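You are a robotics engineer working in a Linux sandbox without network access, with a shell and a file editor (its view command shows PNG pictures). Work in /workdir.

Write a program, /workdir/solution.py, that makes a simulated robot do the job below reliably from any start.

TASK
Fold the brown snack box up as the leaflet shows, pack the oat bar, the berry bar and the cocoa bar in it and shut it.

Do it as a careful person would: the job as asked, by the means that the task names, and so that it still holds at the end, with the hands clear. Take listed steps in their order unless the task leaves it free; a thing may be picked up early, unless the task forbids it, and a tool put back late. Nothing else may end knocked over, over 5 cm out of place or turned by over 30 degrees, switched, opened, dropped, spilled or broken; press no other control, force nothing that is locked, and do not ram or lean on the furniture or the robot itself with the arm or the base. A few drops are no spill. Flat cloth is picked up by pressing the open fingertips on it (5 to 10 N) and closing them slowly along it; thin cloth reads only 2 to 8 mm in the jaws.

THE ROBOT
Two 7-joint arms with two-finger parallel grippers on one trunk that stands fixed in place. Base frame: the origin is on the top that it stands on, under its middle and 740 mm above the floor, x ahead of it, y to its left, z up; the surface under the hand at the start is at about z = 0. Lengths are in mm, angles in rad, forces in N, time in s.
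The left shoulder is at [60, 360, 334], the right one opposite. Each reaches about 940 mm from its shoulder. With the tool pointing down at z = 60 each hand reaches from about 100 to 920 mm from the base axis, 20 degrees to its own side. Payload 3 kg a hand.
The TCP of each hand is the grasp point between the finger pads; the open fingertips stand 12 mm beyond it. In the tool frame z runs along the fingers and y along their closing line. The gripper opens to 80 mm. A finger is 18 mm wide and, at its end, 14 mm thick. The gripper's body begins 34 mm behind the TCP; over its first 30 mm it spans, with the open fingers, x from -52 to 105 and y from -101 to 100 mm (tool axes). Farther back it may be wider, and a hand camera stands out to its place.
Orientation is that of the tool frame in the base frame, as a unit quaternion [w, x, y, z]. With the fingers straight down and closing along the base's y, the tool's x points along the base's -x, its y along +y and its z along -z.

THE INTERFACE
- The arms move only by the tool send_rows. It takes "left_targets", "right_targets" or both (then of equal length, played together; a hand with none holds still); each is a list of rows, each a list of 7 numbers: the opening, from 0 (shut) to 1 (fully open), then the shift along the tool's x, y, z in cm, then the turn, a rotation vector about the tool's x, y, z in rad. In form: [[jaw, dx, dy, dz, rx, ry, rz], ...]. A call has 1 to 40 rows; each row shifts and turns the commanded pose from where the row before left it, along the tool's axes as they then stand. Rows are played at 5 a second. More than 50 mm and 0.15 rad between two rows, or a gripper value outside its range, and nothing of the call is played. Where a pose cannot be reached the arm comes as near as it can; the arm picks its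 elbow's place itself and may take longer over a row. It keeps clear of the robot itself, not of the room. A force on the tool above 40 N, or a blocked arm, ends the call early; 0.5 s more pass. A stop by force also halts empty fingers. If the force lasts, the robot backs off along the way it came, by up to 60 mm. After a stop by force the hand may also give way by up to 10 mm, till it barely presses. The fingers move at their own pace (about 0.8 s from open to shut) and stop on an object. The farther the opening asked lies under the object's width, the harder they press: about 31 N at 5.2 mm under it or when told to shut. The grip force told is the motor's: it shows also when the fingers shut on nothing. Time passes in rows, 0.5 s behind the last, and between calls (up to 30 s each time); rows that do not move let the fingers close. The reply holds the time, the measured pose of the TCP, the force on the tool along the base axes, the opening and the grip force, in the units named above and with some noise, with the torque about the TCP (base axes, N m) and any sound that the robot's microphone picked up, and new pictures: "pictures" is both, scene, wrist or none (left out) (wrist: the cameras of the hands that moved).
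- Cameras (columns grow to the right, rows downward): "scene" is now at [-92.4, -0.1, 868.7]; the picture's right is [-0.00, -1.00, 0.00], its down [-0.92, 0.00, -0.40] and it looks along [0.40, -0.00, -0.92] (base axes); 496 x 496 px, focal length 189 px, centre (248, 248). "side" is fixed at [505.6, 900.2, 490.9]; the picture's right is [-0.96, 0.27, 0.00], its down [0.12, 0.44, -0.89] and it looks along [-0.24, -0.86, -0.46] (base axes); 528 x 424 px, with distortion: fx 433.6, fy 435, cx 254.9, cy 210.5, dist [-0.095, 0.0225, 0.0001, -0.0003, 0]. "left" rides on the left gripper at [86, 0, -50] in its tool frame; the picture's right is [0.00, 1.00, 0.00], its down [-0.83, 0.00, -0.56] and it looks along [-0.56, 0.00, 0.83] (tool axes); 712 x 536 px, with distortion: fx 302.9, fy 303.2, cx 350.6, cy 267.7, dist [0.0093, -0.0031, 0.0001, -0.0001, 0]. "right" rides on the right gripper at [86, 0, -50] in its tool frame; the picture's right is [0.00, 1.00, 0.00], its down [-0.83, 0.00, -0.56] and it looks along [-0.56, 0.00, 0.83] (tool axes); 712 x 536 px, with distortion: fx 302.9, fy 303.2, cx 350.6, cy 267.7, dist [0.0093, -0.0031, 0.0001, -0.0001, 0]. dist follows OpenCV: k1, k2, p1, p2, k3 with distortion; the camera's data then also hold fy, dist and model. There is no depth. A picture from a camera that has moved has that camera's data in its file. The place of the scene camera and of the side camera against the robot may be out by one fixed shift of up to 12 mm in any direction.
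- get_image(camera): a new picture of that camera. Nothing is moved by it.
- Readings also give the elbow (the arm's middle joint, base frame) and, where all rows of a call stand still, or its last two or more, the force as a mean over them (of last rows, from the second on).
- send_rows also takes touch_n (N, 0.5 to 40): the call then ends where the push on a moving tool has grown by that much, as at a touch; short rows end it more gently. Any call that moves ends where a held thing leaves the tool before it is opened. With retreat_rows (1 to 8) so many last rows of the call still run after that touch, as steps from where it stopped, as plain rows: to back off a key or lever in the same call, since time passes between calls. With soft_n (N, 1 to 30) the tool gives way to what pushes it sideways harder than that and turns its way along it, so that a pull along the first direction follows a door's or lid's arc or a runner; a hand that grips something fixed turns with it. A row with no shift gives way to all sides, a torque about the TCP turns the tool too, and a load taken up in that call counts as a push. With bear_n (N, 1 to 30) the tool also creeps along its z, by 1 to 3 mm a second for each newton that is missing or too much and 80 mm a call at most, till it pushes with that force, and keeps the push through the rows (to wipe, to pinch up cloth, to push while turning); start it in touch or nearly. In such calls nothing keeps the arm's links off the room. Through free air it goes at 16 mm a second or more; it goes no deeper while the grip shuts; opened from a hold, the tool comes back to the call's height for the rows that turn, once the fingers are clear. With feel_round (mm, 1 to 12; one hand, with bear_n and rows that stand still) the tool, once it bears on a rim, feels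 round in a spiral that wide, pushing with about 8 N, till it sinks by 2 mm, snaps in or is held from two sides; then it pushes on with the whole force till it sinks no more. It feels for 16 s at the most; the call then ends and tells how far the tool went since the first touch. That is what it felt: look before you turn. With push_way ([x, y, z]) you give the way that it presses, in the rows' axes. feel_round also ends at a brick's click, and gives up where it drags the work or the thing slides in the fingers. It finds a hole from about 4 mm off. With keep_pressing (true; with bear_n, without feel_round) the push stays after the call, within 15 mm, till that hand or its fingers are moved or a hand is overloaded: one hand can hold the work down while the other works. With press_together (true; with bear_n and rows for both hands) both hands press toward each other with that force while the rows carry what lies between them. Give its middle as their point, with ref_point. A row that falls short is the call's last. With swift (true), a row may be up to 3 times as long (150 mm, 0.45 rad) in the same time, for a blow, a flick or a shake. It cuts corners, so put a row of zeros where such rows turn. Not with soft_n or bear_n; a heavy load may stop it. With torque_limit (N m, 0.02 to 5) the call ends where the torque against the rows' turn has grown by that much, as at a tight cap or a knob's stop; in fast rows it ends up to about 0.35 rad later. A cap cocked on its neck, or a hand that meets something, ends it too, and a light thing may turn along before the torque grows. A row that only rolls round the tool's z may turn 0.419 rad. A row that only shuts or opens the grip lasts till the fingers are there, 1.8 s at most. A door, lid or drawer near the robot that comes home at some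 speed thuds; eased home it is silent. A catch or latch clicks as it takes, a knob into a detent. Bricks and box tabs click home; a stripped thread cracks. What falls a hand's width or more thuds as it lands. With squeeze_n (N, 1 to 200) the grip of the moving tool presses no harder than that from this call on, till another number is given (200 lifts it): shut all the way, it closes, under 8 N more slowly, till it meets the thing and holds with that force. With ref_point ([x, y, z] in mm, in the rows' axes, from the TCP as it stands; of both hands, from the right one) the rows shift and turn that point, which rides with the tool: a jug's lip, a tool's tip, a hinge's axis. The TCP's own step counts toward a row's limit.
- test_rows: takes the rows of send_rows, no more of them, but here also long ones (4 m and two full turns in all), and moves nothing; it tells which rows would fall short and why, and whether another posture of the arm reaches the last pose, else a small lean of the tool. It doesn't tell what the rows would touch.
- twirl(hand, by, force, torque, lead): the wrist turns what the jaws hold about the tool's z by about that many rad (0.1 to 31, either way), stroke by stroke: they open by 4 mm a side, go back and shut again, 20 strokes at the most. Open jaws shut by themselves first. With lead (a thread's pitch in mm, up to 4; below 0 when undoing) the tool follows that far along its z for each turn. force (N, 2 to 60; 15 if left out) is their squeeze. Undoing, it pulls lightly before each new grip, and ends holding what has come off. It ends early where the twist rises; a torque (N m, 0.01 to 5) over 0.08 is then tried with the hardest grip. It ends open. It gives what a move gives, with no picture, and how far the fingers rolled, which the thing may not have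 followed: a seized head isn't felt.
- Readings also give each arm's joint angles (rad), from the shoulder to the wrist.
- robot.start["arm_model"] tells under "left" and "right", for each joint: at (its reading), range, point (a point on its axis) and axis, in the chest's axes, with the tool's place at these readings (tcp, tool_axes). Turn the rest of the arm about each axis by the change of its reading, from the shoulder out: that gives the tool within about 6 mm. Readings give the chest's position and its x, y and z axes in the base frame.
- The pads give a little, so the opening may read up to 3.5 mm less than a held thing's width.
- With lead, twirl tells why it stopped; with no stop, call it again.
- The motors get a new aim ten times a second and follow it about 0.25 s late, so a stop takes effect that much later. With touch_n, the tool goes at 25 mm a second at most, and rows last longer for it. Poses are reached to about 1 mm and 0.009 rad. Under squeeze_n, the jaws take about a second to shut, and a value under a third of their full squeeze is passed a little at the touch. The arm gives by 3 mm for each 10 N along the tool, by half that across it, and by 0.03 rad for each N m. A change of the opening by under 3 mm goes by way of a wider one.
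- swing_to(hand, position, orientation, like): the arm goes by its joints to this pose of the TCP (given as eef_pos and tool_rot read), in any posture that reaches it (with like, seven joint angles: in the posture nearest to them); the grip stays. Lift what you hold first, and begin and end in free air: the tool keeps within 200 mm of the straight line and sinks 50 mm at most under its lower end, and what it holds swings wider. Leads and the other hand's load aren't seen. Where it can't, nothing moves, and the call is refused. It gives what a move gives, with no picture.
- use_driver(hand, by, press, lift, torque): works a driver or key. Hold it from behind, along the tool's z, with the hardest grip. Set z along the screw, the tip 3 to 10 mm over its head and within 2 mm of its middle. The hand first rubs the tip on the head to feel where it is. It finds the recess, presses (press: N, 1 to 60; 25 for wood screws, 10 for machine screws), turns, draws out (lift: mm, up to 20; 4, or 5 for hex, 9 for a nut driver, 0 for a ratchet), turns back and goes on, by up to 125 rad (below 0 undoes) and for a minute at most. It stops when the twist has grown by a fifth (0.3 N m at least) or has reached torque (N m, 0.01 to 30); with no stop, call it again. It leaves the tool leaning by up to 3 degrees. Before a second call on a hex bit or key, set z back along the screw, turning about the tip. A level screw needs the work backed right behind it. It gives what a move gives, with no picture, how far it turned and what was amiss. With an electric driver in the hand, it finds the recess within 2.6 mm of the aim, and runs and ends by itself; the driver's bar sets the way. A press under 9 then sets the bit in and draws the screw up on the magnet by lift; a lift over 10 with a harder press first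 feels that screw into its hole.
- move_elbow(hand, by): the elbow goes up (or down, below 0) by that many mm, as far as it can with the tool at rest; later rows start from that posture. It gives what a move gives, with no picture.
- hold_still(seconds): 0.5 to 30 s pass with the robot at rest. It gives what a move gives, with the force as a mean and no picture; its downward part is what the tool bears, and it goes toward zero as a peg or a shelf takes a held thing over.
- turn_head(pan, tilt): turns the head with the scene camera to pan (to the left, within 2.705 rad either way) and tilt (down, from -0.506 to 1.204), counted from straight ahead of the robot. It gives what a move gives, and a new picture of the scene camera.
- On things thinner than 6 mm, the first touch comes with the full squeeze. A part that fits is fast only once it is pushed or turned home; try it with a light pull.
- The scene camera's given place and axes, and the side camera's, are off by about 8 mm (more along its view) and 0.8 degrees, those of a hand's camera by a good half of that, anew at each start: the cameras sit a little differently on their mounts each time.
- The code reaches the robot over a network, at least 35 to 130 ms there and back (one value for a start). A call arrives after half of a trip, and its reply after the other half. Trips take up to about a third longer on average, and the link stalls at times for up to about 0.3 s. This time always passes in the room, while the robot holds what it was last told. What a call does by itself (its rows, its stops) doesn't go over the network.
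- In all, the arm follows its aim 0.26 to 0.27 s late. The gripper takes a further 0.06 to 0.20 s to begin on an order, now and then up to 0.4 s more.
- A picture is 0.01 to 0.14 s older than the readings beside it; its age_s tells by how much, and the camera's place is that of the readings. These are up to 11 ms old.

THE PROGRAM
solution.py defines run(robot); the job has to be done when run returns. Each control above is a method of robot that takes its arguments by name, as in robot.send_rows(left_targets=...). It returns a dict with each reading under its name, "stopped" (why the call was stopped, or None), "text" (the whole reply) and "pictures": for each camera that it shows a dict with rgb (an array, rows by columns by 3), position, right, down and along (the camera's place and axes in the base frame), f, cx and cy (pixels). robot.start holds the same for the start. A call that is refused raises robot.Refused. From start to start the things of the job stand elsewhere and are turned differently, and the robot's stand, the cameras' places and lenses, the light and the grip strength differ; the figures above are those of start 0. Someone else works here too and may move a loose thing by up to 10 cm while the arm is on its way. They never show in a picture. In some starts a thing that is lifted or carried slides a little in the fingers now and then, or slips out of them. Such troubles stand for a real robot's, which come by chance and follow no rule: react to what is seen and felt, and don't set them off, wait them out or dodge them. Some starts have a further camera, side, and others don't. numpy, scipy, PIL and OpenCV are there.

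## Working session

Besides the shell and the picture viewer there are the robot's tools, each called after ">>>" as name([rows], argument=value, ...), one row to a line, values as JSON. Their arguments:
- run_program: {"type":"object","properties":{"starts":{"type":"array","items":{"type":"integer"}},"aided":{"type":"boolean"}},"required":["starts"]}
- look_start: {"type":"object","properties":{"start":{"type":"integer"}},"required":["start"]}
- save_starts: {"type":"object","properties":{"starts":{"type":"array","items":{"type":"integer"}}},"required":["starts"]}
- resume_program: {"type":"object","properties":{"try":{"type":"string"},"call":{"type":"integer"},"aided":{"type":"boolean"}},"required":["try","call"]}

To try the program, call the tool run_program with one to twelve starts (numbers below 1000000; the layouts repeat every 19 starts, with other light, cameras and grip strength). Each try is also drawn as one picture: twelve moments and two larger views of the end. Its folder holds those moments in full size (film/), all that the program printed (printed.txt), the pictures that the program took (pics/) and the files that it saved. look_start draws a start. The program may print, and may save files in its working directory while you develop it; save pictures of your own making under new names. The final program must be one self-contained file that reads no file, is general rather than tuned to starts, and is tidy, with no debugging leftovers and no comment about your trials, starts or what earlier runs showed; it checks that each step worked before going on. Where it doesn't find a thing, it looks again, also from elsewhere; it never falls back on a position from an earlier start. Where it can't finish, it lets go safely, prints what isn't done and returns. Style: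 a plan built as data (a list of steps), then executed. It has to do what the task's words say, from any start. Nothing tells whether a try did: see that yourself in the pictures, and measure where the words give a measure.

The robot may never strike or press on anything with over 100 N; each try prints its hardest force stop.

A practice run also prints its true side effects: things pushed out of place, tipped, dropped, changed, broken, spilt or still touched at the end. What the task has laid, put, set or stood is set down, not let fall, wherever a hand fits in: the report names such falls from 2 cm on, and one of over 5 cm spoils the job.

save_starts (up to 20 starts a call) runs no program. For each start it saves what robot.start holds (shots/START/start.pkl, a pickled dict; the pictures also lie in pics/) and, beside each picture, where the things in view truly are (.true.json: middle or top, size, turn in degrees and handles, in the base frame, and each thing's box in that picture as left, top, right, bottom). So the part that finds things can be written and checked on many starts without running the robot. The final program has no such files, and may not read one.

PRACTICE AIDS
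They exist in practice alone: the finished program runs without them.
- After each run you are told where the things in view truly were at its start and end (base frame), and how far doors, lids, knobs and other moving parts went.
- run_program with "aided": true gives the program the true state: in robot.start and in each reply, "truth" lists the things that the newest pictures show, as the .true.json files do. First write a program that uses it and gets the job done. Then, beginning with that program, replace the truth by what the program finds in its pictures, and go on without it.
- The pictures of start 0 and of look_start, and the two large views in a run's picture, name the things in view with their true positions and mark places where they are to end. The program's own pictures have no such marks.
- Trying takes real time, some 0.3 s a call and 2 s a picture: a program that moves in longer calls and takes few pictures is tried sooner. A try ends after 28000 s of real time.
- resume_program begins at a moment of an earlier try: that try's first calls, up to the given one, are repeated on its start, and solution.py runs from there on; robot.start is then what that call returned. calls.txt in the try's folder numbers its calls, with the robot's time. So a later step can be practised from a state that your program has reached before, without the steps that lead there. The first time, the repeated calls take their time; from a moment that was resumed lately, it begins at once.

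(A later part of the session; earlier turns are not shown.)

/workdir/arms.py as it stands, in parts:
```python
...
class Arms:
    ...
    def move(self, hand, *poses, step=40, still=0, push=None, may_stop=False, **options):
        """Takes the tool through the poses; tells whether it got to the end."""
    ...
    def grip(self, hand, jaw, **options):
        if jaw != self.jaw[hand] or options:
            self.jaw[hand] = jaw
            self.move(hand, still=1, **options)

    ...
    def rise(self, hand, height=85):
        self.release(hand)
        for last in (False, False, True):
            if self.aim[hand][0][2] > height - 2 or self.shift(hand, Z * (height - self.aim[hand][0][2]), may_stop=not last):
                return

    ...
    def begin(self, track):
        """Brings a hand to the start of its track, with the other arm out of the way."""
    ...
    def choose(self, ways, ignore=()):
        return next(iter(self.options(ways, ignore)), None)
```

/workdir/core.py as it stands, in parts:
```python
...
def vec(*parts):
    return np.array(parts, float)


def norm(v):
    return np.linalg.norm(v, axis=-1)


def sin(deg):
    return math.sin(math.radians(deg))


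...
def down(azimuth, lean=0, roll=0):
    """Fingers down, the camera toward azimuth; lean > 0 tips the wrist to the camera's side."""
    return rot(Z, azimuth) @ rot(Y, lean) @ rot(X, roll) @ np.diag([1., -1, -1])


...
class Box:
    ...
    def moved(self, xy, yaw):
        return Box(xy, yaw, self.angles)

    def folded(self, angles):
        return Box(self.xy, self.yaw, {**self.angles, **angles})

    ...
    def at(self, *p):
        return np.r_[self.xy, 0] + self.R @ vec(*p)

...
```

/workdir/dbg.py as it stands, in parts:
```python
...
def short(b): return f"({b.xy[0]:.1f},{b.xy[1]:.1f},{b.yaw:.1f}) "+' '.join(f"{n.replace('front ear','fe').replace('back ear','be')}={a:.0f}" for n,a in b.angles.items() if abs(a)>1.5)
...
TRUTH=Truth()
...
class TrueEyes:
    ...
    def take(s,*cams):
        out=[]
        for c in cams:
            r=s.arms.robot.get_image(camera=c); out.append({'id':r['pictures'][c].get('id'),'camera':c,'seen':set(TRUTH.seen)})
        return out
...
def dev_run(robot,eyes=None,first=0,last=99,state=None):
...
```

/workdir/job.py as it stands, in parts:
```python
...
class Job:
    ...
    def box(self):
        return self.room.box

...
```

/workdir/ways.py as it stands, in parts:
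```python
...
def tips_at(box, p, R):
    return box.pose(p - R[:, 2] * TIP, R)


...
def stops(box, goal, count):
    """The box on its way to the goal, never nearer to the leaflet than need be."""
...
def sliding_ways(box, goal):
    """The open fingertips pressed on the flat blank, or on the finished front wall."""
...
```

```bash
cd /workdir && sed -n 420,600p job.py; cat dbg.py; cat mk.sh; cat dev.py
```

```text
            self.room.box = self.box.folded({part: standing.angles[part] for part in ('floor', 'back', 'lid')})

    # ---- packing and shutting

    def misplaced(self, name):
        corners = self.box.local(footprint(self.bars[name]))
        return np.abs(corners[:, 0]).max() > 76 or not -92 < corners[:, 1].min() < corners[:, 1].max() < IN_TRAY[name][1] + 27

    def pack(self, name):
        arms, (first, last) = self.arms, IN_TRAY[name]
        self.locate_bar(name)
        if self.misplaced(name):
            goals = [(Place(*self.box.at(0, first, CARD), self.box.yaw), 0)]
            behind_lid = self.box.local(vec(*self.bars[name][:3]))[1] < -90
            lift = self.box.outline()[:, 2].max() + 15 if behind_lid else 65
            self.room.things.pop(name)
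            picks = arms.options(bar_ways([(self.bars[name], 0)], (0,), OTHER, lift), BAR_IGNORES)
            hand = self.move_bar(name, picks, goals, lift)
            if not hand:
                self.park_bar(name)
                raise Trouble(f'the {name} bar is hard to reach')
            if last != first:
                R = arms.aim[hand][1]
                arms.grip(hand, 0.0)
                arms.move(hand, *[(self.box.at(0, first + 44, z), R) for z in (85, 45)])
                arms.move(hand, (self.box.at(0, first + 44, 20), R), touch_n=4)
                arms.move(hand, (self.box.at(0, last + 32, 20), R), step=5)
                arms.move(hand, *[(self.box.at(0, last + 38, z), R) for z in (20, 85)])
        views = self.view(self.box.at(0, 0, 20))
        self.room.box = self.eyes.fit_box(views, self.box) or self.box
        place = self.eyes.find_bar(views, name)
        if place is not None:
            self.note_bar(name, place)
        if place is None or self.misplaced(name):
            raise Trouble(f'the {name} bar does not lie in its place in the box')

    def shut(self):
        """The right hand swings the lid over, the left one stops the box and tucks the flap in."""
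        arms, creases = self.arms, ('back', 'lid', 'flap')
        start = min(self.box.angles['back'] + self.box.angles['lid'], 70)
        pusher_way, tucker_way = self.begin_pair(*shutting_ways(self.box, start))
        u = tucker_way.detail

        def push(*totals, step):
            arms.move('right', *[pusher(self.box, *pusher_way.detail, total) for total in totals], step=step)

        arms.move('left', tucker(self.box, u, 125, 45, 30), tucker(self.box, u, 93.5, 40, 30), step=20)
        arms.move('right', pusher(self.box, *pusher_way.detail, start, 25))
        push(start, *[back + lid for back, lid, _, _ in LID_WAY if start + 5 < back + lid <= 138], step=12)
        arms.move('left', tucker(self.box, u, 140, 45, 30), tucker(self.box, u, 140, 125))
        push(149, 155, step=6)
        self.room.box = self.box.folded({'back': 90, 'lid': 63})
        self.confirm(*OTHER, panels=creases, within=20)
        total, flap = self.box.angles['back'] + self.box.angles['lid'], self.box.angles['flap']
        arms.move('left', on_flap(self.box, u, total, flap, 25, 50), on_flap(self.box, u, total, flap, 10))
        arms.move('left', *[on_flap(self.box, u, total, a) for a in np.linspace(flap, 105, 7)], step=5)
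        arms.move('left', *[on_flap(self.box, u, a, 106) for a in np.linspace(total, 170, 5)[1:]], step=5)
        push(169, step=3)
        arms.shift('left', self.box.R @ vec(0, 15, 6), step=8)
        push(175, 180, step=3)
        arms.rise('left', 120)
        arms.wait(2)
        arms.shift('right', self.box.R @ vec(0, -30, 110))

    # ---- carrying the plan out

    def let_go(self):
        arms = self.arms
        if self.carrying:
            if arms.width(self.carrying) > 12:
                arms.shift(self.carrying, Z * (15 - arms.aim[self.carrying][0][2]), touch_n=3, may_stop=True)
            self.set_down(self.carrying)
        for hand in sorted(OTHER, key=lambda hand: hand in arms.engaged):
            if arms.jaw[hand] == 0 and arms.width(hand) > 1:
                arms.grip(hand, 0.5, may_stop=True)
            arms.rise(hand)

    def holds(self, result):
        """Whether the creases stand within the given ranges."""
        self.inspect(tuple(result), {name: (low + high) / 2 for name, (low, high) in result.items()})
        return all(low <= self.box.angles[name] <= high for name, (low, high) in result.items())

    def carry_out(self, step):
        """Tries a step till it has worked; returns why not if it does not."""
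        for _ in range(ATTEMPTS):
            reason = None
            try:
                if step.station:
                    self.bring(self.box.moved(step.station[:2], step.station[2]))
                step.action(self, *step.arguments)
            except (Trouble, self.arms.robot.Refused) as trouble:
                reason = str(trouble)
            try:
                self.let_go()
                if step.result:
                    reason = None if self.holds(step.result) else reason or 'the card does not stay folded'
                elif reason and step.station:
                    self.inspect()
            except (Trouble, self.arms.robot.Refused) as trouble:
                reason = str(trouble)
            if not reason:
                return None
        return reason

    def withdraw(self):
        for hand in OTHER:
            self.arms.park(hand)


# words, action and its arguments, where the box lies for it (x, y, yaw), the range for each crease afterwards
Step = namedtuple('Step', 'words action arguments station result', defaults=((), None, None))
SHUT = {'back': (80, 98), 'lid': (85, 100)}

PLAN = [
    Step('find the box and the leaflet', Job.find_things),
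    Step('set the leaflet aside', Job.set_leaflet_aside),
    Step('calibrate the cameras', Job.calibrate),
    *[Step(f'take the {name} bar out of the way', Job.clear_bar, (name,)) for name in IN_TRAY],
    Step('fold the first side wall up', Job.fold_side, ('side+',), (215, -40, 0), {'side+': (72, 96)}),
    Step('fold the second side wall up', Job.fold_side, ('side-',), (215, -30, -90), {'side-': (72, 96)}),
    *[Step('fold an ear in', Job.fold_ear, (name,), station, {name: (72, 110)})
      for name, station in (('front ear+', (235, -10, 0)), ('back ear+', (235, -10, 0)),
                            ('back ear-', (265, -40, 0)), ('front ear-', (265, -40, 0)))],
    Step('fold the front wall up', Job.raise_front, (), (285, -60, 0), {'front': (28, 75), 'top': (15, 70), 'inner': (-10, 30)}),
    Step('roll the front wall over till its tabs click', Job.roll_over, (), (285, -60, 0),
         {'front': (80, 98), 'top': (65, 110), 'inner': (70, 115)}),
    Step('fold the back wall up', Job.raise_back, (), (292, 20, 0), {'back': (18, 52)}),
    Step('fold the flap', Job.fold_on_lid, ('flap', 108, 2), (285, 238, 0), {'flap': (42, 80)}),
    Step('fold the first wing', Job.fold_on_lid, ('wing+', 160, 10), (225, 190, 0), {'wing+': (85, 105)}),
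    Step('fold the second wing', Job.fold_on_lid, ('wing-', 160, 10), (300, 232, 0), {'wing-': (85, 105)}),
    *[Step(f'pack the {name} bar', Job.pack, (name,), (316, 33, 0)) for name in IN_TRAY],
    Step('shut the lid', Job.shut, (), (316, 33, 0), SHUT)]

TIDYING = [
    Step("move the box out of the leaflet's place", Job.make_way_for_leaflet),
    Step('put the leaflet back', Job.put_leaflet_back),
    Step('take the hands away', Job.withdraw)]


def run(robot):
    job = Job(robot)
    for steps in (PLAN, TIDYING):
        for k, step in enumerate(steps):
            reason = job.carry_out(step)
            if reason:
                print(f'Could not {step.words}: {reason}. Not done:', '; '.join(later.words for later in steps[k:]))
                break

import time,pickle,os,functools
np.set_printoptions(suppress=True,precision=1,linewidth=200)
NAMES={'left side':'side+','right side':'side-','left front ear':'front ear+','right front ear':'front ear-','left back ear':'back ear+','right back ear':'back ear-','front wall':'front','wall top':'top','inner wall':'inner','back wall':'back','lid':'lid','lid flap':'flap','left lid wing':'wing+','right lid wing':'wing-'}
LOG=open('log.txt','w'); REC=open('looks.pkl','wb'); T0=time.time(); STATE={'n':0,'clock':0,'step':'','truth':None}
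def log(*a): print(f"{STATE['n']:4d} {STATE['clock']:6.1f}",*a,file=LOG,flush=True)
def short(b): return f"({b.xy[0]:.1f},{b.xy[1]:.1f},{b.yaw:.1f}) "+' '.join(f"{n.replace('front ear','fe').replace('back ear','be')}={a:.0f}" for n,a in b.angles.items() if abs(a)>1.5)
class Truth:
    def __init__(s): s.box=Box(); s.easel=None; s.bars={}; s.things={}; s.seen=set()
    def note(s,truth):
        piv=[]; box=s.box=s.box.folded({}); tilt=0; s.seen=set()
        for t in truth or []:
            n=t['name'].replace('brown snack box','').strip(); s.seen.add(NAMES.get(n,n))
            if n=='leaflet': s.easel=(np.array(t['centre'][:2]),t['yaw']+90)
            if n=='': box.yaw=(t['yaw']+360)%360-180; tilt=t['tilt']; box.angles['floor']=tilt; box.xy=np.array(t['centre'][:2])+91.5*(1-cos(tilt))*box.R[:2,1]; piv.append((vec(0,0,0),t['centre']))
            if n in NAMES: box.angles[NAMES[n]]=t['now']
            if n.endswith(' bar'): s.bars[n[:-4]]=(Place(*t['centre'][:2],max(0,t['foot_top_z'][0]),t['yaw']),t['tilt'])
            if n=='battery pack' and t['centre'][0]<600: s.things[n]=(rot(Z,t['yaw']),vec(*t['centre']),vec(*t['size'])/2)
        if piv and tilt<1:
            T=Box(angles=box.angles).placements()
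            for t in truth:
                n=NAMES.get(t['name'].replace('brown snack box','').strip())
                if n in ('side+','side-','front','back','lid','flap','top','inner') and (n in ('side+','side-','front','back') or abs(t['pivot'][2])<3):
                    R,o=T[n]; piv.append((o+R@vec(*PANELS[n][1],1.5),t['pivot']))
            if len(piv)>3:
                a=np.array([p[0][:2] for p in piv]); b=np.array([p[1][:2] for p in piv]); za=(a-a.mean(0))@[1,1j]; zb=(b-b.mean(0))@[1,1j]
                yaw=np.degrees(np.angle((zb*za.conj()).sum()))
                if abs(yaw-box.yaw)<0.7: box.yaw=yaw; box.xy=b.mean(0)-rot(Z,yaw)[:2,:2]@a.mean(0)
TRUTH=Truth()
def plain(x):
    if isinstance(x,Box): return {'xy':x.xy,'yaw':x.yaw,'angles':dict(x.angles)}
    if isinstance(x,Place): return tuple(x)
    return x
class Loud:
    def __init__(s,r): s.r=r; s.start=r.start; s.Refused=r.Refused; s.job=None; s.shots=0; TRUTH.note(r.start.get('truth'))
    def __getattr__(s,n):
        def f(**k):
            STATE['n']+=1
            try: r=getattr(s.r,n)(**k)
            except s.r.Refused as e: log('  REFUSED',n,str(e)[:200]); raise
            STATE['clock']=r.get('clock',STATE['clock'])
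            if n=='get_image':
                TRUTH.note(r.get('truth')); p=dict(r['pictures'][k['camera']]); p['rgb']=cv2.imencode('.png',p['rgb'])[1]; s.shots+=1
                r['pictures'][k['camera']]['id']=s.shots
                pickle.dump(('shot',s.shots,k['camera'],p,{a:b for a,b in {**s.job.arms.reply,**r}.items() if a not in('pictures','text','arm_model')}),REC); REC.flush()
                return r
            h=k.get('hand') or ('left' if 'left_targets' in k else 'right' if 'right_targets' in k else None)
            extra=[l[:220] for l in r['text'].split('\n') if l.strip() and not l.startswith(('left_','right_','left joints','right joints','clock','chest','head','stops so far','hardest')) and 'changed by as much' not in l]
            if h:
                b=s.job.box; log('    ',n[:5],h[0],b.local(vec(*r[h+'_eef_pos'])),'F',vec(*r[h+'_contact_force'])@b.R,'w',r[h+'_width'],*[f'{a}={v}' for a,v in k.items() if a in('bear_n','touch_n','squeeze_n')],*extra)
                q={x:vec(*r[x+'_joint angles'])[None] for x in OTHER}; P,g=s.job.room.gaps(h,q[h],r[h+'_width']/80,False); g['apart']=arms_apart(P,spheres(OTHER[h],q[OTHER[h]],r[OTHER[h]+'_width']/80)[0])
                g={a:round(v[0]) for a,v in g.items() if v[0]<6 and a in('joints','mast','itself','wall','easel','apart') and not(a=='easel' and 'leaf' in STATE['step'])}
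                if g: log('     TIGHT',g,q[h][0].round(2).tolist())
            if n=='swing_to' and np.abs(np.array(r[h+'_joint angles'])-k['like']).max()>0.15: log('     swing off',(np.array(r[h+'_joint angles'])-k['like']).round(2).tolist())
            return r
        return f
def why(room,t):
    g=room.gaps(t.way.hand,t.Q,t.way.jaw,False)[1]; g['box']=g['box'][:2]
    return t.way.hand[0]+str(np.round(np.hstack([np.ravel(d) for d in (t.way.detail if isinstance(t.way.detail,tuple) else [t.way.detail or 0])])).astype(int).tolist()).replace(' ','')+''.join(f' {k[:2]}{v.min():.0f}' for k,v in g.items() if v.min()<22)
class TrueEyes:
    def __init__(s,arms): s.arms=arms
    def take(s,*cams):
        out=[]
        for c in cams:
            r=s.arms.robot.get_image(camera=c); out.append({'id':r['pictures'][c].get('id'),'camera':c,'seen':set(TRUTH.seen)})
        return out
    def has(s,views,n): return any(n in v['seen'] for v in views)
    def find_leaflet(s,views): return TRUTH.easel if s.has(views,'leaflet') else None
    def fit_box(s,views,box,panels=(),expected=None): return TRUTH.box.folded({}) if views else None
    find_box=fit_box
    def calibrate(s,views,box): return True
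    def find_bar(s,views,name): return TRUTH.bars[name][0] if s.has(views,name+' bar') else None
    def find_wall(s,views): return TRUTH.things['battery pack'][1][1]-975
    def bare(s,views,P): w=TRUTH.things['battery pack'][1][1]-975; return block_gap(P,0,TRUTH.things.values())>5 and w+25<P[:,1].min() and P[:,1].max()<w+1285
def recorded(E):
    for name in ('find_leaflet','fit_box','find_box','calibrate','find_bar','find_wall'):
        def wrapped(s,views,*a,_f=getattr(E,name),_n=name):
            t=time.time(); out=_f(s,views,*a); ids=[v['id'] if isinstance(v,dict) else v.picture.get('id') for v in views]
            pickle.dump(('call',_n,ids,[plain(x) for x in a],plain(out),{'box':plain(TRUTH.box),'easel':TRUTH.easel,'bars':{n:(tuple(p),t) for n,(p,t) in TRUTH.bars.items()}},STATE['step'],STATE['n']),REC); REC.flush()
            log('  ',_n,ids,a[0] if _n=='find_bar' else '',short(out) if isinstance(out,Box) else np.array(out) if isinstance(out,Place) else out,f'{time.time()-t:.1f}s')
            if E is not TrueEyes and TRUTH.easel:
                log('     true',short(TRUTH.box) if 'box' in _n else TRUTH.bars.get(a[0]) if _n=='find_bar' else TRUTH.easel)
            return out
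        setattr(E,name,wrapped)
    return E
def watch():
    begin,carry_out=Arms.begin,Job.carry_out
    def b(s,t): log('   begin',round(t.room),why(s.room,t)); return begin(s,t)
    Arms.begin=b
    init=Trouble.__init__
    def ti(s,m): log('!! TROUBLE',m); print(f"   ! {STATE['n']} {STATE['step']}: {m[:110]}"); init(s,m)
    Trouble.__init__=ti
    def c(s,step):
        k=(PLAN+TIDYING).index(step); STATE['step']=f"{k} {step.action.__name__}{''.join(' '+str(a) for a in step.arguments[:1])}"
        pickle.dump({'box':plain(s.box),'true':plain(TRUTH.box),'easel':s.room.easel,'home':s.leaflet_home,'wall':s.room.wall,'things':TRUTH.things,'bars':{n:tuple(p) for n,p in s.bars.items()},'offsets':getattr(s.eyes,'offsets',None),'n':STATE['n'],'clock':STATE['clock']},open(f'state{k}.pkl','wb'))
        log('== STEP',STATE['step'],f'real {time.time()-T0:.0f} cpu {time.process_time():.0f}'); return carry_out(s,step)
    Job.carry_out=c
def dev_run(robot,eyes=None,first=0,last=99,state=None):
    global Eyes
    Eyes=recorded(eyes or TrueEyes); watch(); loud=Loud(robot); job=loud.job=Job(loud)
    if state:
        s=pickle.load(open(state,'rb')); job.room.box=Box(**s['box']); TRUTH.box=Box(**s['true']); job.room.easel=s['easel']; job.leaflet_home=s['home']; STATE['n']=s['n']; job.room.wall=s['wall']; TRUTH.things=s['things']
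        for n,p in s['bars'].items(): job.note_bar(n,Place(*p))
        if s['offsets'] is not None: job.eyes.offsets=s['offsets']
    for k,step in enumerate(PLAN+TIDYING):
        if first<=k<=last:
            reason=job.carry_out(step)
            if reason: print('FAILED',k,step.words,reason); break
    log('== END'); print('end',STATE['n'],round(STATE['clock']),'s; real',round(time.time()-T0),'cpu',round(time.process_time()),short(job.box))
    return job
cat core.py arms.py ways.py $EYES job.py dbg.py > solution.py; cat >> solution.py
import numpy as np, json, cv2, pickle, glob, os
from PIL import Image
def loadpic(path):
    c=json.load(open(path+'.json')); c={k:(np.array(v) if isinstance(v,list) else v) for k,v in c.items()}
    c['rgb']=np.array(Image.open(path+'.png').convert('RGB')); return c
def project(c,P):
    P=np.asarray(P,float); d=P-c['position']
    z=d@c['along']; x=(d@c['right'])/z; y=(d@c['down'])/z
    if 'dist' in c:
        k1,k2,p1,p2,k3=c['dist']; r2=x*x+y*y; k=1+k1*r2+k2*r2*r2+k3*r2**3
        x,y=x*k+2*p1*x*y+p2*(r2+2*x*x), y*k+p1*(r2+2*y*y)+2*p2*x*y
    return np.stack([c['f']*x+c['cx'],c.get('fy',c['f'])*y+c['cy']],-1),z
def ortho(c,o,yaw,xr,yr,z,res):
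    xs=np.arange(xr[0],xr[1],res); ys=np.arange(yr[0],yr[1],res)
    X,Y=np.meshgrid(xs,ys,indexing='ij')
    cs,sn=np.cos(yaw),np.sin(yaw)
    P=np.stack([o[0]+cs*X-sn*Y,o[1]+sn*X+cs*Y,np.full_like(X,z)],-1)
    uv,d=project(c,P); uv[d<1]=-10
    return cv2.remap(c['rgb'],uv[...,0].astype('f4'),uv[...,1].astype('f4'),cv2.INTER_CUBIC)
```

```bash
cd /workdir && cat dry.py dryall.sh lay2.py; ls runs | tail -8; nproc; free -g; cut -c1-260 runs/086_start21/log.txt | sed -n 60,140p
```

```text
import sys,os,pickle
from lay2 import layout
S=int(sys.argv[1]); L=layout(S); start=pickle.load(open(f'shots/{S}/start.pkl','rb'))
src=''.join(open(f).read() for f in('core.py','arms.py','ways.py','job.py','dbg.py'))
os.makedirs(f'/tmp/dry{S}',exist_ok=True); os.chdir(f'/tmp/dry{S}'); exec(src)
TRUTH.note(list(L.values()))
class Fake:
    class Refused(Exception): pass
    def __init__(s): s.start=dict(start); s.q={h:vec(*start[h+'_joint angles']) for h in OTHER}; s.w={h:80 for h in OTHER}; s.t=0; s.start=s.reply()
    def reply(s):
        r={'stopped':None,'text':'','clock':s.t}
        for h in OTHER:
            p,R=tool_pose(h,s.q[h]); x,y,z,w=Rotation.from_matrix(R).as_quat()
            r.update({h+'_eef_pos':p,h+'_tool_rot':[w,x,y,z],h+'_joint angles':s.q[h],h+'_contact_force':[0,0,0],h+'_width':s.w[h]})
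        return r
    def swing_to(s,hand,position,orientation,like): s.t+=1+np.abs(s.q[hand]-like).max(); s.q[hand]=vec(*like); return s.reply()
    def hold_still(s,seconds): s.t+=seconds; return s.reply()
    def send_rows(s,left_targets=None,right_targets=None,**k):
        h='left' if left_targets else 'right'; p,R=tool_pose(h,s.q[h]); worst={}; top=0
        for row in left_targets or right_targets:
            assert 0<=row[0]<=1 and norm(row[1:4])<=5 and norm(row[4:])<=.15,row
            p=p+R@vec(*row[1:4])*10; R=R@Rotation.from_rotvec(row[4:]).as_matrix(); s.w[h]=row[0]*80; top=max(top,p[2]); s.t+=.2
            Q,ok=solve(h,p[None],R[None],s.q[h][None]); s.q[h]=Q[0]
            P,g=JOB[0].room.gaps(h,Q,row[0],False); g['apart']=arms_apart(P,spheres(OTHER[h],s.q[OTHER[h]][None],s.w[OTHER[h]]/80)[0])
            g['battery']=block_gap(P,RADIUS,TRUTH.things.values())
            for n,v in g.items():
                if v[0]<3 and n not in('box','table','ahead') and not(n=='easel' and 'leaf' in STATE['step']): worst[n]=round(min(worst.get(n,9),v[0]))
        if JOB[0].carrying and top>225: print('   high',STATE['step'],round(top))
        if worst: print('   tight',STATE['step'],h,worst)
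        if k.get('squeeze_n')==16 or JOB[0].carrying: s.w[h]=35
        s.t+=.6; return s.reply()
JOB=[]
_init=Job.__init__
def init(s,r): _init(s,r); JOB.append(s)
Job.__init__=init
TrueEyes.take=lambda s,*c:[{'id':0,'camera':x,'seen':{'leaflet','oat bar','berry bar','cocoa bar'}} for x in c]
_fit=TrueEyes.fit_box
NOM={'side+':81,'side-':81,'front':88,'top':85,'inner':94,'back':32,'flap':59,'wing+':91,'wing-':91,'lid':92}
def fit(s,views,box,panels=(),expected=None):
    if 'calib' in STATE['step'] or 'find' in STATE['step']: return TRUTH.box
    if expected:
        a={n:NOM.get(n,86) for n in expected}
        if 'raise_front' in STATE['step']: a={'front':48,'top':38,'inner':2}
        if 'shut' in STATE['step']: a['back']=88
        box=box.folded(a)
    g=block_gap(box.outline(),0,TRUTH.things.values())
    if g<5: print('   battery',STATE['step'],g)
    return box
TrueEyes.fit_box=TrueEyes.find_box=fit
Job.catch=lambda s,hand,lifter,push: (s.arms.move(hand,lifter.pose(lifter.edge.length+4,3),lifter.folding(45)),lifter.edge.length-2)[1]
_note=Job.note_bar
def note(s,n,p):
    if 'pack' in STATE['step'] and abs(s.box.local(vec(*p[:3]))[1])<3 and n=='berry': p=Place(*s.box.at(0,-25,3),p.yaw)
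    if norm(vec(*p[:2])-TRUTH.bars[n][0][:2])>5 and p.z==0: print('   park',n,np.round(TRUTH.bars[n][0]),np.round(p))
    TRUTH.bars[n]=(p,0); _note(s,n,p)
Job.note_bar=note
_db=Job.drag_bar
def db(s,n): _db(s,n); p=TRUTH.bars[n][0]; TRUTH.bars[n]=(p._replace(x=p.x-15,y=p.y+45*np.sign(p.y-s.room.easel[0][1])),0); print('   dragged',n)
Job.drag_bar=db
_ml=Job.move_leaflet
def ml(s,goal):
    fl=s.eyes.find_leaflet; n=[0]
    def f(v):
        n[0]+=1
        if n[0]==2:
            TRUTH.easel=goal; B=[b for b in [*TRUTH.things.values(),*[bar_block(p) for p,_ in TRUTH.bars.values()]]]
            P=np.array([c+R@(h*vec(a,b,-1)) for R,c,h in B for a in(-1,0,1) for b in(-1,0,1)]); g=easel_gap(P,0,*goal)
            if g<10 and 'aside' in STATE['step']: print('   leaflet near things',g)
        return fl(v)
    s.eyes.find_leaflet=f; _ml(s,goal); s.eyes.find_leaflet=fl
Job.move_leaflet=ml
if len(sys.argv)>3:
    ATTEMPTS=3; SURVEY=SURVEY[:1]
    def skip(s,*a): s.room.box=Box((316,33),0,{**{n:NOM.get(n,86) for n in PANELS},'floor':0,'lid':0})
    PLAN[6:18]=[Step('skip',skip)]; del PLAN[-1]; TIDYING[:]=[]
print('=====',S); dev_run(Fake(),last=int(sys.argv[2]) if len(sys.argv)>2 else 99)
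export OMP_NUM_THREADS=1 OPENBLAS_NUM_THREADS=1; echo "$@" | tr ' ' '\n' | xargs -P2 -I{} sh -c 'python3 dry.py {} 99 skip > /tmp/dry_{}.txt 2>&1'; for i in "$@"; do cut -c1-110 /tmp/dry_$i.txt | grep -v "^end\|find_things right {'wall"; grep "^end" /tmp/dry_$i.txt | cut -c1-40; done
import json,glob
exec(open('core.py').read())
def layout(s):
    T={}
    for f in glob.glob(f'shots/{s}/pics/*.true.json'):
        for t in json.load(open(f))['things']:
            if t['name']=='battery pack' and t['centre'][0]>600: continue
            T[t['name']]=t
    return T
if __name__=='__main__':
  for s in range(19):
    T=layout(s)
    print(s,*[f"{n[:4]}({T[n]['centre'][0]:.0f},{T[n]['centre'][1]:.0f},{T[n]['yaw']:.0f})" if n in T else n[:4]+'?' for n in ('leaflet','oat bar','berry bar','cocoa bar','battery pack')],[n for n,t in T.items() if 'box' not in n and 'bar' not in n and n not in('leaflet','battery pack') and 'centre' in t and 0<t['centre'][0]<640 and abs(t['centre'][1])<700])
  print(T['oat bar'],T['battery pack'],T['leaflet'])
080_start8
081_start8
082_start8
083_start8
084_start8
086_start21
086_start35
086_start36
2
               total        used        free      shared  buff/cache   available
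Mem:               3           0           3           0           0           3
Swap:              0           0           0
  55   93.0    find_bar [18, 19, 20] oat [ 370.  431.    0. -180.] 0.0s
  55   93.0    find_bar [18, 19, 20] berry [497. 340.   0. 172.] 0.0s
  55   93.0    find_bar [18, 19, 20] cocoa [ 483. -441.    0.  -13.] 0.0s
  55   93.0 == STEP 5 clear_bar cocoa real 88 cpu 21
  55   93.0    find_bar [18, 19, 20] oat [ 370.  431.    0. -180.] 0.0s
  55   93.0    find_bar [18, 19, 20] berry [497. 340.   0. 172.] 0.0s
  55   93.0    find_bar [18, 19, 20] cocoa [ 483. -441.    0.  -13.] 0.0s
  55   93.0    begin 41 r[0]
  56   94.9      send_ r [ 199.6 -154.9  370. ] F [-0.5  0.6 -0.6] w 40.3
  57   97.7      swing r [ 364.8 -164.8   96. ] F [-1.4 -0.2 -0.3] w 40.3
  58   97.7    find_bar [21] cocoa [ 483. -441.    0.  -13.] 0.0s
  59   98.8      send_ r [ 365.9 -163.2   36.2] F [ 0.3 -0.4  1.1] w 40.3
  60  101.0      send_ r [ 366.1 -163.4   31.3] F [0.8 0.5 4.8] w 40.0 bear_n=5
  61  103.0      send_ r [ 365.2 -211.8   31.2] F [-0.2  0.7  5.6] w 39.9 bear_n=5
  62  104.0      send_ r [ 365.4 -212.1  100.2] F [ 1.4 -0.1  0.4] w 39.9
  63  107.0      swing r [ 199.5 -153.9  370.3] F [ 0.1  0.  -0.6] w 39.9
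  66  107.0    find_bar [22, 23, 24] cocoa [ 467. -486.    0.  -13.] 0.0s
  66  107.0 == STEP 6 fold_side side+ real 99 cpu 21
  66  107.0    begin 38 l[0,-40,3,45]
  67  112.0      send_ l [-141.3  688.8  380. ] F [-0.2  0.3  0.8] w 79.4
  68  116.5      swing l [ -0.2 -40.1 142.7] F [ 0.3  0.1 -0.1] w 79.4
  69  117.5      swing l [  0.6 -39.6  82.6] F [-0.7  0.4  0.6] w 79.4
  70  117.5    fit_box [25]  (190.7,-167.6,-18.7)  0.0s
  71  118.7      send_ l [  0.  -40.   20.9] F [ 0.7 -0.4  0.2] w 79.4
  72  120.9      send_ l [  0.4 -40.1  15.3] F [-1.6  2.  11.1] w 79.5 bear_n=10
  73  125.2      send_ l [-5.3 88.7 15.3] F [-0.7 -2.8  9.3] w 79.5 bear_n=10
  74  126.2      send_ l [-4.2 90.3 83.4] F [-0.9 -0.6 -0.4] w 79.9
  74  126.2    begin 45 l[0]
  75  128.4      swing l [-41.4 -40.9 249.5] F [ 0.   0.5 -0.3] w 79.9
  77  128.4    fit_box [26, 27]  (216.7,-99.0,-16.1)  0.0s
  77  128.4    begin 54 l[0,-40,3,0]
  78  135.4      swing l [  0.7 -40.   82. ] F [ 0.4 -0.3 -0.2] w 79.9
  79  135.4    fit_box [28]  (216.7,-99.0,-16.1)  0.0s
  80  136.6      send_ l [ -0.6 -40.8  19.7] F [0.  0.2 0.5] w 79.9
  81  138.9      send_ l [ -0.4 -41.7  15.3] F [-1.6  1.3  9.7] w 79.6 bear_n=10
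  82  141.5      send_ l [-5.8 14.5 15.3] F [-0.5 -5.2 12. ] w 79.8 bear_n=10
  83  142.5      send_ l [-5.5 18.9 83.3] F [ 0.4  0.2 -0.6] w 79.5
  83  142.5    begin 40 l[0]
  84  144.5      swing l [-58.6  -0.3 249. ] F [-1.4 -0.6  0.2] w 79.5
  86  144.5    fit_box [29, 30]  (218.9,-71.9,-14.4)  0.0s
  86  144.5    begin 54 l[0,-40,3,0]
  87  150.3      swing l [ -0.3 -40.1  82.1] F [ 0.4 -0.6  0.4] w 79.5
  88  150.3    fit_box [31]  (218.9,-71.8,-14.4)  0.0s
  89  151.4      send_ l [  1.  -39.   20.4] F [-0.8  0.1 -0.4] w 79.5
  90  153.6      send_ l [  0.9 -39.3  15.3] F [-1.2  1.2 10.4] w 79.5 bear_n=10
  91  155.2      send_ l [ -1.  -11.1  15.3] F [ 0.4 -3.6 10.5] w 79.1 bear_n=10
  92  156.2      send_ l [-3.7 -8.6 83.3] F [-0.2 -0.7  0.9] w 79.8
  92  156.2    begin 40 l[0]
  93  158.3      swing l [-57.8   0.  249.4] F [0.1 0.3 0.1] w 79.8
  95  158.3    fit_box [32, 33]  (216.2,-57.7,-13.6)  0.0s
  95  158.3    begin 54 l[0,-40,3,0]
  96  163.9      swing l [ -0.5 -40.3  81.9] F [-0.4  1.   0.3] w 79.8
  97  163.9    fit_box [34]  (216.2,-57.6,-13.6)  0.0s
  98  165.1      send_ l [  0.2 -39.9  20.8] F [ 0.1 -0.1 -0.3] w 79.8
  99  167.3      send_ l [  0.1 -39.8  15.2] F [-1.9  2.6  8.2] w 80.0 bear_n=10
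 100  168.7      send_ l [  4.  -23.3  15.2] F [ 0.6 -2.6  8.6] w 79.4 bear_n=10
 101  169.7      send_ l [  2.3 -20.4  83.5] F [-0.   0.5 -0.6] w 79.4
 101  169.7    begin 40 l[0]
 102  171.7      swing l [-58.4   0.5 249.3] F [-0.3  0.7 -0.6] w 79.4
 104  171.7    fit_box [35, 36]  (214.9,-49.7,-13.1)  0.0s
 104  171.7    begin 54 l[0,-40,3,0]
 105  177.6      swing l [  0.6 -40.2  82.2] F [0.  0.3 0.2] w 79.4
 106  177.6    fit_box [37]  (215.0,-49.7,-13.0)  0.0s
 107  178.7      send_ l [ -0.3 -40.5  19.7] F [-0.5 -0.2 -1.2] w 79.4
 108  180.9      send_ l [ -0.4 -40.7  15.4] F [-2.   2.3  8.9] w 79.9 bear_n=10
 109  182.3      send_ l [  7.3 -31.1  15. ] F [-2.6 -2.1 10.8] w 79.1 bear_n=10
 110  183.3      send_ l [  6.4 -29.5  83.5] F [ 0.6 -0.2  0.4] w 80.0
 110  183.3    begin 40 l[0]
 111  185.4      swing l [-58.    0.6 249.4] F [ 0.   0.1 -0.4] w 80.0
 113  185.4    fit_box [38, 39]  (216.8,-47.7,-12.7)  0.0s
 113  185.4    begin 54 l[0,-40,3,0]
 114  191.3      swing l [ -0.1 -39.8  82.3] F [-0.4  0.  -0.5] w 80.0
 115  191.3    fit_box [40]  (216.9,-47.7,-12.6)  0.0s
 116  192.4      send_ l [ -0.6 -41.   20.8] F [-0.2 -0.6 -1.1] w 80.0
 117  194.6      send_ l [ -1.2 -41.6  15.1] F [-2.1  2.9  9.6] w 79.2 bear_n=10
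 118  196.0      send_ l [  5.6 -33.9  15.2] F [-0.1 -2.9  8.9] w 79.0 bear_n=10
 119  197.0      send_ l [  5.7 -30.4  83.3] F [ 1.1  1.2 -0.1] w 79.7
 119  197.0    begin 40 l[0]
 120  199.1      swing l [-58.   -0.3 249.9] F [0.  0.4 0.3] w 79.7
 122  199.1    fit_box [41, 42]  (217.6,-46.4,-12.3)  0.0s
 122  199.1 !! TROUBLE the box does not get to its place
```

```bash
cd /workdir && sh mk.sh <<'E'
def run(robot):
    job=dev_run(robot,first=99,state='/workdir/runs/086_start21/state6.pkl'); arms=job.arms
    def true():
        job.eyes.take('scene'); job.room.box=TRUTH.box.folded({}); return job.box
    b=true(); t=arms.choose(sliding_ways(b,b)); hand=arms.begin(t); u,v,z,az=t.way.detail; print(hand,t.way.detail)
    sgn=1
    for lean,roll,jaw,force,step in ((0,0,1,10,4),(0,0,1,10,16),(0,0,1,20,8),(-10,0,1,10,8),(-10,0,1,10,16),(-20,0,1,10,8),(15,0,1,10,8),(-10,0,1,5,8),(-10,0,1,20,8),(-10,8,0,9,8)):
        b=true(); g=b.moved(b.xy+sgn*vec(10,60),b.yaw+sgn*12); sgn=-sgn
        arms.grip(hand,jaw); way=stops(b,g,2)
        poses=[tips_at(s,vec(u,v,z+9*abs(sin(lean))),down(az,lean,roll)) for s in way]
        arms.move(hand,(poses[0][0]+5*Z,poses[0][1])); arms.move(hand,still=8,bear_n=force,push=-Z)
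        sunk=Z*(arms.aim[hand][0]-poses[0][0])[2]
        arms.move(hand,*[(p+sunk,R) for p,R in poses[1:]],step=step,bear_n=force,push=-Z,may_stop=True); F=arms.force(hand)
        arms.rise(hand,50); e=true()
        print(lean,roll,jaw,force,step,'shift %.2f turn %.2f'%((e.at(u,v,0)-b.at(u,v,0))@(g.at(u,v,0)-b.at(u,v,0))/norm(g.at(u,v,0)-b.at(u,v,0))**2,(e.yaw-b.yaw)/(g.yaw-b.yaw)),F,short(e))
E
```

```text
(no output)
```

>>> resume_program(try="086_start21", call=66, aided=true)

```text
start 21: the program crashed; ended at 148 s after 28 calls; force stops 2, the hardest at 40 N; side effects: none; picture: runs/087_start21/film.png
truly, at the start (base frame, mm): brown snack box middle [191.0, -168.0, 2.0], turned 161.0 degrees; oat bar middle [339.0, 349.0, 10.0], turned -95.0 degrees; brown snack box inside top [190.0, -169.0, 3.0], turned 161.0 degrees; berry bar middle [497.0, 340.0, 10.0], turned 172.0 degrees; cocoa bar middle [483.0, -441.0, 10.0], turned -13.0 degrees; leaflet middle [477.0, -139.0, 133.0], turned -93.0 degrees; battery pack middle [500.0, 170.0, 13.0], turned -168.0 degrees; brown snack box left side middle [295.0, -203.0, 2.0], turned to 0.0 degrees (shut 90.0, open 0.0); brown snack box left back ear middle [258.0, -312.0, 2.0], turned to 0.0 degrees (shut 90.0, open 0.0); brown snack box left front ear middle [333.0, -92.0, 2.0], turned to -0.0 degrees (shut 90.0, open 0.0); charging chart middle [761.0, -150.0, 133.0], turned 90.0 degrees; brown snack box left lid wing middle [212.0, -416.0, 2.0], turned to 0.0 degrees (shut 90.0, open 0.0); brown snack box inner wall middle [245.0, -8.0, 2.0], turned to 0.0 degrees (shut 90.0, open 0.0); brown snack box back wall middle [154.0, -277.0, 2.0], turned to -0.0 degrees (shut 90.0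, open 0.0)
truly, at the end (base frame, mm): brown snack box middle [195.0, -154.0, 2.0], turned 160.0 degrees; oat bar middle [371.0, 431.0, 10.0], turned -179.0 degrees; brown snack box inside top [195.0, -155.0, 3.0], turned 160.0 degrees; berry bar middle [497.0, 340.0, 10.0], turned 172.0 degrees; cocoa bar middle [467.0, -486.0, 10.0], turned -13.0 degrees; brown snack box back wall middle [156.0, -262.0, 2.0], turned to 0.0 degrees (shut 90.0, open 0.0); brown snack box left back ear middle [260.0, -299.0, 2.0], turned to 0.2 degrees (shut 90.0, open 0.0); brown snack box left side middle [299.0, -191.0, 2.0], turned to 0.3 degrees (shut 90.0, open 0.0); brown snack box right back ear middle [53.0, -225.0, 2.0], turned to 0.3 degrees (shut 90.0, open 0.0); brown snack box right side middle [92.0, -117.0, 2.0], turned to 0.4 degrees (shut 90.0, open 0.0); brown snack box lid middle [119.0, -366.0, 2.0], turned to -0.0 degrees (shut 90.0, open 0.0); brown snack box front wall middle [234.0, -45.0, 2.0], turned to 0.0 degrees (shut 90.0, open 0.0); brown snack box left lid wing middle [212.0, -403.0, 2.0], turned to 0.0 degrees (shut 90.0, open 0.0); brown snack box wall top middle [244.0, -20.0, 2.0], turned to -0.0 degrees (shut 90.0, open 0.0); brown snack box left front ear middle [339.0, -81.0, 2.0], turned to 0.2 degrees (shut 90.0, open 0.0); brown snack box right front ear middle [132.0, -6.0, 2.0], turned to 0.2 degrees (shut 90.0, open 0.0)
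truly, parts that move: brown snack box left side turns from 90 (shut) to 0 (open) degrees: 0 at the start, 0 to 0.3 on the way, 0.3 at the end; brown snack box left back ear turns from 90 (shut) to 0 (open) degrees: 0 at the start, 0 to 0.2 on the way, 0.2 at the end; brown snack box left front ear turns from 90 (shut) to 0 (open) degrees: -0 at the start, -0 to 0.3 on the way, 0.2 at the end; brown snack box left lid wing turns from 90 (shut) to 0 (open) degrees: 0 at the start, 0 to 0 on the way, 0 at the end; brown snack box inner wall turns from 90 (shut) to 0 (open) degrees: 0 at the start, 0 to 0 on the way, -0 at the end; brown snack box back wall turns from 90 (shut) to 0 (open) degrees: -0 at the start, -0 to 0.1 on the way, 0 at the end; brown snack box lid turns from 90 (shut) to 0 (open) degrees: 0 at the start, -0.1 to 0 on the way, -0 at the end; brown snack box front wall turns from 90 (shut) to 0 (open) degrees: -0 at the start, -0 to 0.2 on the way, 0 at the end
end 66 0 s; real 58 cpu 1 (191.0,-167.5,-18.9) 
left (0, -40, 3.0, 45)
0 0 1 10 4 shift 0.56 turn 0.10 [-2.  -3.9  8.6] (202.4,-135.3,-17.4) 
0 0 1 10 16 shift 0.23 turn 0.10 [-0.8  1.3  1.4] (197.7,-148.4,-18.7) 
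0 0 1 20 8 shift 0.47 turn 0.14 [0.5 0.1 0.6] (208.4,-121.6,-17.0) 
   ! 94 : the left hand was stopped: out of reach
Traceback (most recent call last):
  File "solution.py", line 1555, in run
    arms.rise(hand,50); e=true()
    ~~~~~~~~~^^^^^^^^^
  File "solution.py", line 459, in rise
    if self.aim[hand][0][2] > height - 2 or self.shift(hand, Z * (height - self.aim[hand][0][2]), may_stop=not last):
                                            ~~~~~~~~~~^^^^^^^^^^^^^^^^^^^^^^^^^^^^^^^^^^^^^^^^^^^^^^^^^^^^^^^^^^^^^^
  File "solution.py", line 441, in shift
    return self.move(hand, (p + by, R), **options)
           ~~~~~~~~~^^^^^^^^^^^^^^^^^^^^^^^^^^^^^^
  File "solution.py", line 436, in move
    raise Trouble(f'the {hand} hand was stopped: {stopped}')
<run_path>.Trouble: the left hand was stopped: out of reach
```

```bash
cd /workdir && cut -c1-330 runs/087_start21/log.txt; grep -n "def \|drag" old/ops_084.py | head -50
```

```text
  66    0.0 == END
  67    0.0    begin 38 l[0,-40,3,45]
  68  119.6      swing l [ -0.3 -40.5 142.5] F [-0.3 -0.1  1.1] w 79.7
  69  120.7      swing l [ -0.1 -39.9  82.6] F [ 0.3  0.7 -0.7] w 79.7
  71  121.8      send_ l [  1.2 -40.4  20.8] F [-0.6 -0.6 -0.2] w 79.7
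  72  124.0      send_ l [  1.3 -40.3  15.2] F [-2.2  2.1 10.3] w 79.8 bear_n=10
  73  127.8      send_ l [-1.4 18.6 15.2] F [-0.6 -4.3  8.6] w 79.4 bear_n=10
  74  128.6      send_ l [-1.6 21.4 48.2] F [ 0.  -0.9 -0.7] w 79.8
  77  129.8      send_ l [  0.  -40.9  20.4] F [-0.1  0.2  0. ] w 79.8
  78  132.0      send_ l [  0.2 -41.6  15.2] F [-1.4  1.   9.3] w 79.9 bear_n=10
  79  133.3      send_ l [ -0.5 -68.5  15.3] F [-1.2  1.   1.4] w 79.6 bear_n=10 stopped in row 4 (left hand): the force on the tool passed its limit at 40 N (the readings are from after the stop); the commanded pose is now the measured one
  80  134.1      send_ l [  1.4 -68.2  51.1] F [-0.3 -0.1  0.3] w 79.6
  83  135.1      send_ l [  0.1 -39.4  19.2] F [0.7 0.1 0.3] w 79.6
  84  137.3      send_ l [  0.6 -39.7  15.1] F [-2.   5.7 19.2] w 79.9 bear_n=20
  85  139.4      send_ l [-0.5  3.2 15.3] F [0.4 0.3 0.6] w 79.9 bear_n=20 stopped in row 8 (left hand): the force on the tool passed its limit at 40 N (the readings are from after the stop); the commanded pose is now the measured one
  86  140.2      send_ l [-1.   2.9 48. ] F [0.2 0.1 0.1] w 79.9
  89  141.5      send_ l [ -1.1 -41.3  23.1] F [-0.8 -0.5 -0.5] w 79.9
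  90  143.7      send_ l [ -1.  -42.7  16.5] F [-1.5  3.7 12.4] w 79.8 bear_n=10
  91  145.9      send_ l [ -2.8 -96.2  16.6] F [0.5 4.4 9.7] w 79.7 bear_n=10 left hand out of reach, approached as far as the arm can: row 8 (row 8: the arm would meet the robot's body; short by 3.0 mm and 0.017 rad)
  92  146.7      send_ l [ -3.2 -96.5  39.6] F [0.3 0.1 0.6] w 79.6 left hand out of reach, approached as far as the arm can: row 1 (row 1: the arm would meet the other arm; short by 10.0 mm and 0.0 rad)
  93  147.5      send_ l [ -3.  -96.7  41.8] F [-0.1 -1.   0.2] w 79.6 left hand out of reach, approached as far as the arm can: row 1 (row 1: the arm would meet the other arm; short by 8.0 mm and 0.0 rad)
  93  147.5      TIGHT {'apart': 5} [1.4, 0.6, -0.02, 2.04, -0.32, 0.55, -1.18]
  94  148.3      send_ l [ -3.  -96.7  41.8] F [-0.2  0.   0.6] w 79.6 left hand out of reach, approached as far as the arm can: row 1 (row 1: the arm would meet the other arm; short by 8.0 mm and 0.0 rad)
  94  148.3      TIGHT {'apart': 5} [1.4, 0.6, -0.02, 2.04, -0.32, 0.55, -1.18]
  94  148.3 !! TROUBLE the left hand was stopped: out of reach
10:def holding(box, spots, azimuths, leans=(0, -15, -30)):
14:    def on_card(u, v):
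30:def chain(front, top, inner, along):
39:    def __init__(self, box, edge, along, flipped):
45:    def pose(self, out, z):
50:    def place(self, p, R):
54:    def arc(self, angle, radius):
59:    def __init__(self, robot):
66:    def box(self):
69:    def pair(self, workers, holders, extra=lambda worker, holder: 0, ignore=(), force=25):
78:    def hold(self, track, begin=True, force=25):
87:    def lifting(self, name, alongs, end):
93:    def catch(self, hand, lifter, push):
116:    def side_wall(self, name, top=155):
127:    def lid_ways(self, name):
135:        def on_lid(u, v, R, angle, above=0):
145:    def lid_part(self, name, top):
161:    def fold_over(self, hand, lifter, top, push=17, wait=10):
172:    def drag(self, goal):
181:            track = arms.choose(ways); print('  drag', why(self.room, track))
189:    def carry(self, goal, walls, z=34):
207:    def ear_ways(self, name, top):
212:        def peg(angle, az, z=10):
226:    def ear(self, name, top=140, wait=10):
234:    def fork(self, u, az, inner, outer, z):
238:    def fork_ways(self):
242:    def front_wall(self):
256:    def roll_over(self):
261:        def go(*points, **kw):
263:        def behind(*angles):
278:    def tipped(self, u, az, angle, z=36):
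283:    def back_wall(self, end=0, top=90):
296:    def pusher(self, back, lid, reach, tilt, u, az, lean, off=0, up=0):
308:    def tucker(self, v, z, u, lean=0):
313:    def shut_ways(self):
322:    def shut(self):
336:    def on_flap(self, lid, flap, off=0, reach=22):
341:    def tuck(self, d):
343:        def show(): st(self); self.eyes.look('left', 'right')
```

```bash
cd /workdir && sed -n 170,190p old/ops_084.py; grep -rn "drag" runs/0[5-8]*/printed.txt | head -20
```

```text
        arms.move(hand, lifter.pose(L * cos(50) + 5, L - 8), lifter.pose(L * cos(50) + 5, L + 30)); self.eyes.look(hand)

    def drag(self, goal):
        arms = self.arms
        for _ in range(6):
            by = np.r_[goal - self.box.xy, 0] * 1.08
            if norm(by) < 8:
                return
            ways = [Way(hand, 0.0, [(p + 65 * Z, R), (p, R), (p + by, R)], norm(vec(u, v)) / 15, (u, v, az))
                    for u in (-60, 0, 60) for v in (-60, 0, 60) for az in range(0, 360, 45) for hand in OTHER
                    for p, R in [self.box.pose((u, v, 17), down(az, -10, 8))]]
            track = arms.choose(ways); print('  drag', why(self.room, track))
            hand = arms.begin(track)
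            p, R = track.way.poses[1]
            arms.move(hand, (p + 5 * Z, R))
            arms.move(hand, still=10, bear_n=9, push=-Z)
            arms.shift(hand, by, step=4, bear_n=9, push=-Z, may_stop=True)
            arms.rise(hand); self.eyes.look(hand, 'scene')

    def carry(self, goal, walls, z=34):
        arms, box = self.arms, self.box
runs/051_start8/printed.txt:2:  drag ('left', (0, 0, 0), {})
runs/052_start8/printed.txt:2:  drag ('left', (0, 0, 0), {})
runs/060_start8/printed.txt:2:  drag ('left', (0, 0, 0), {})
```

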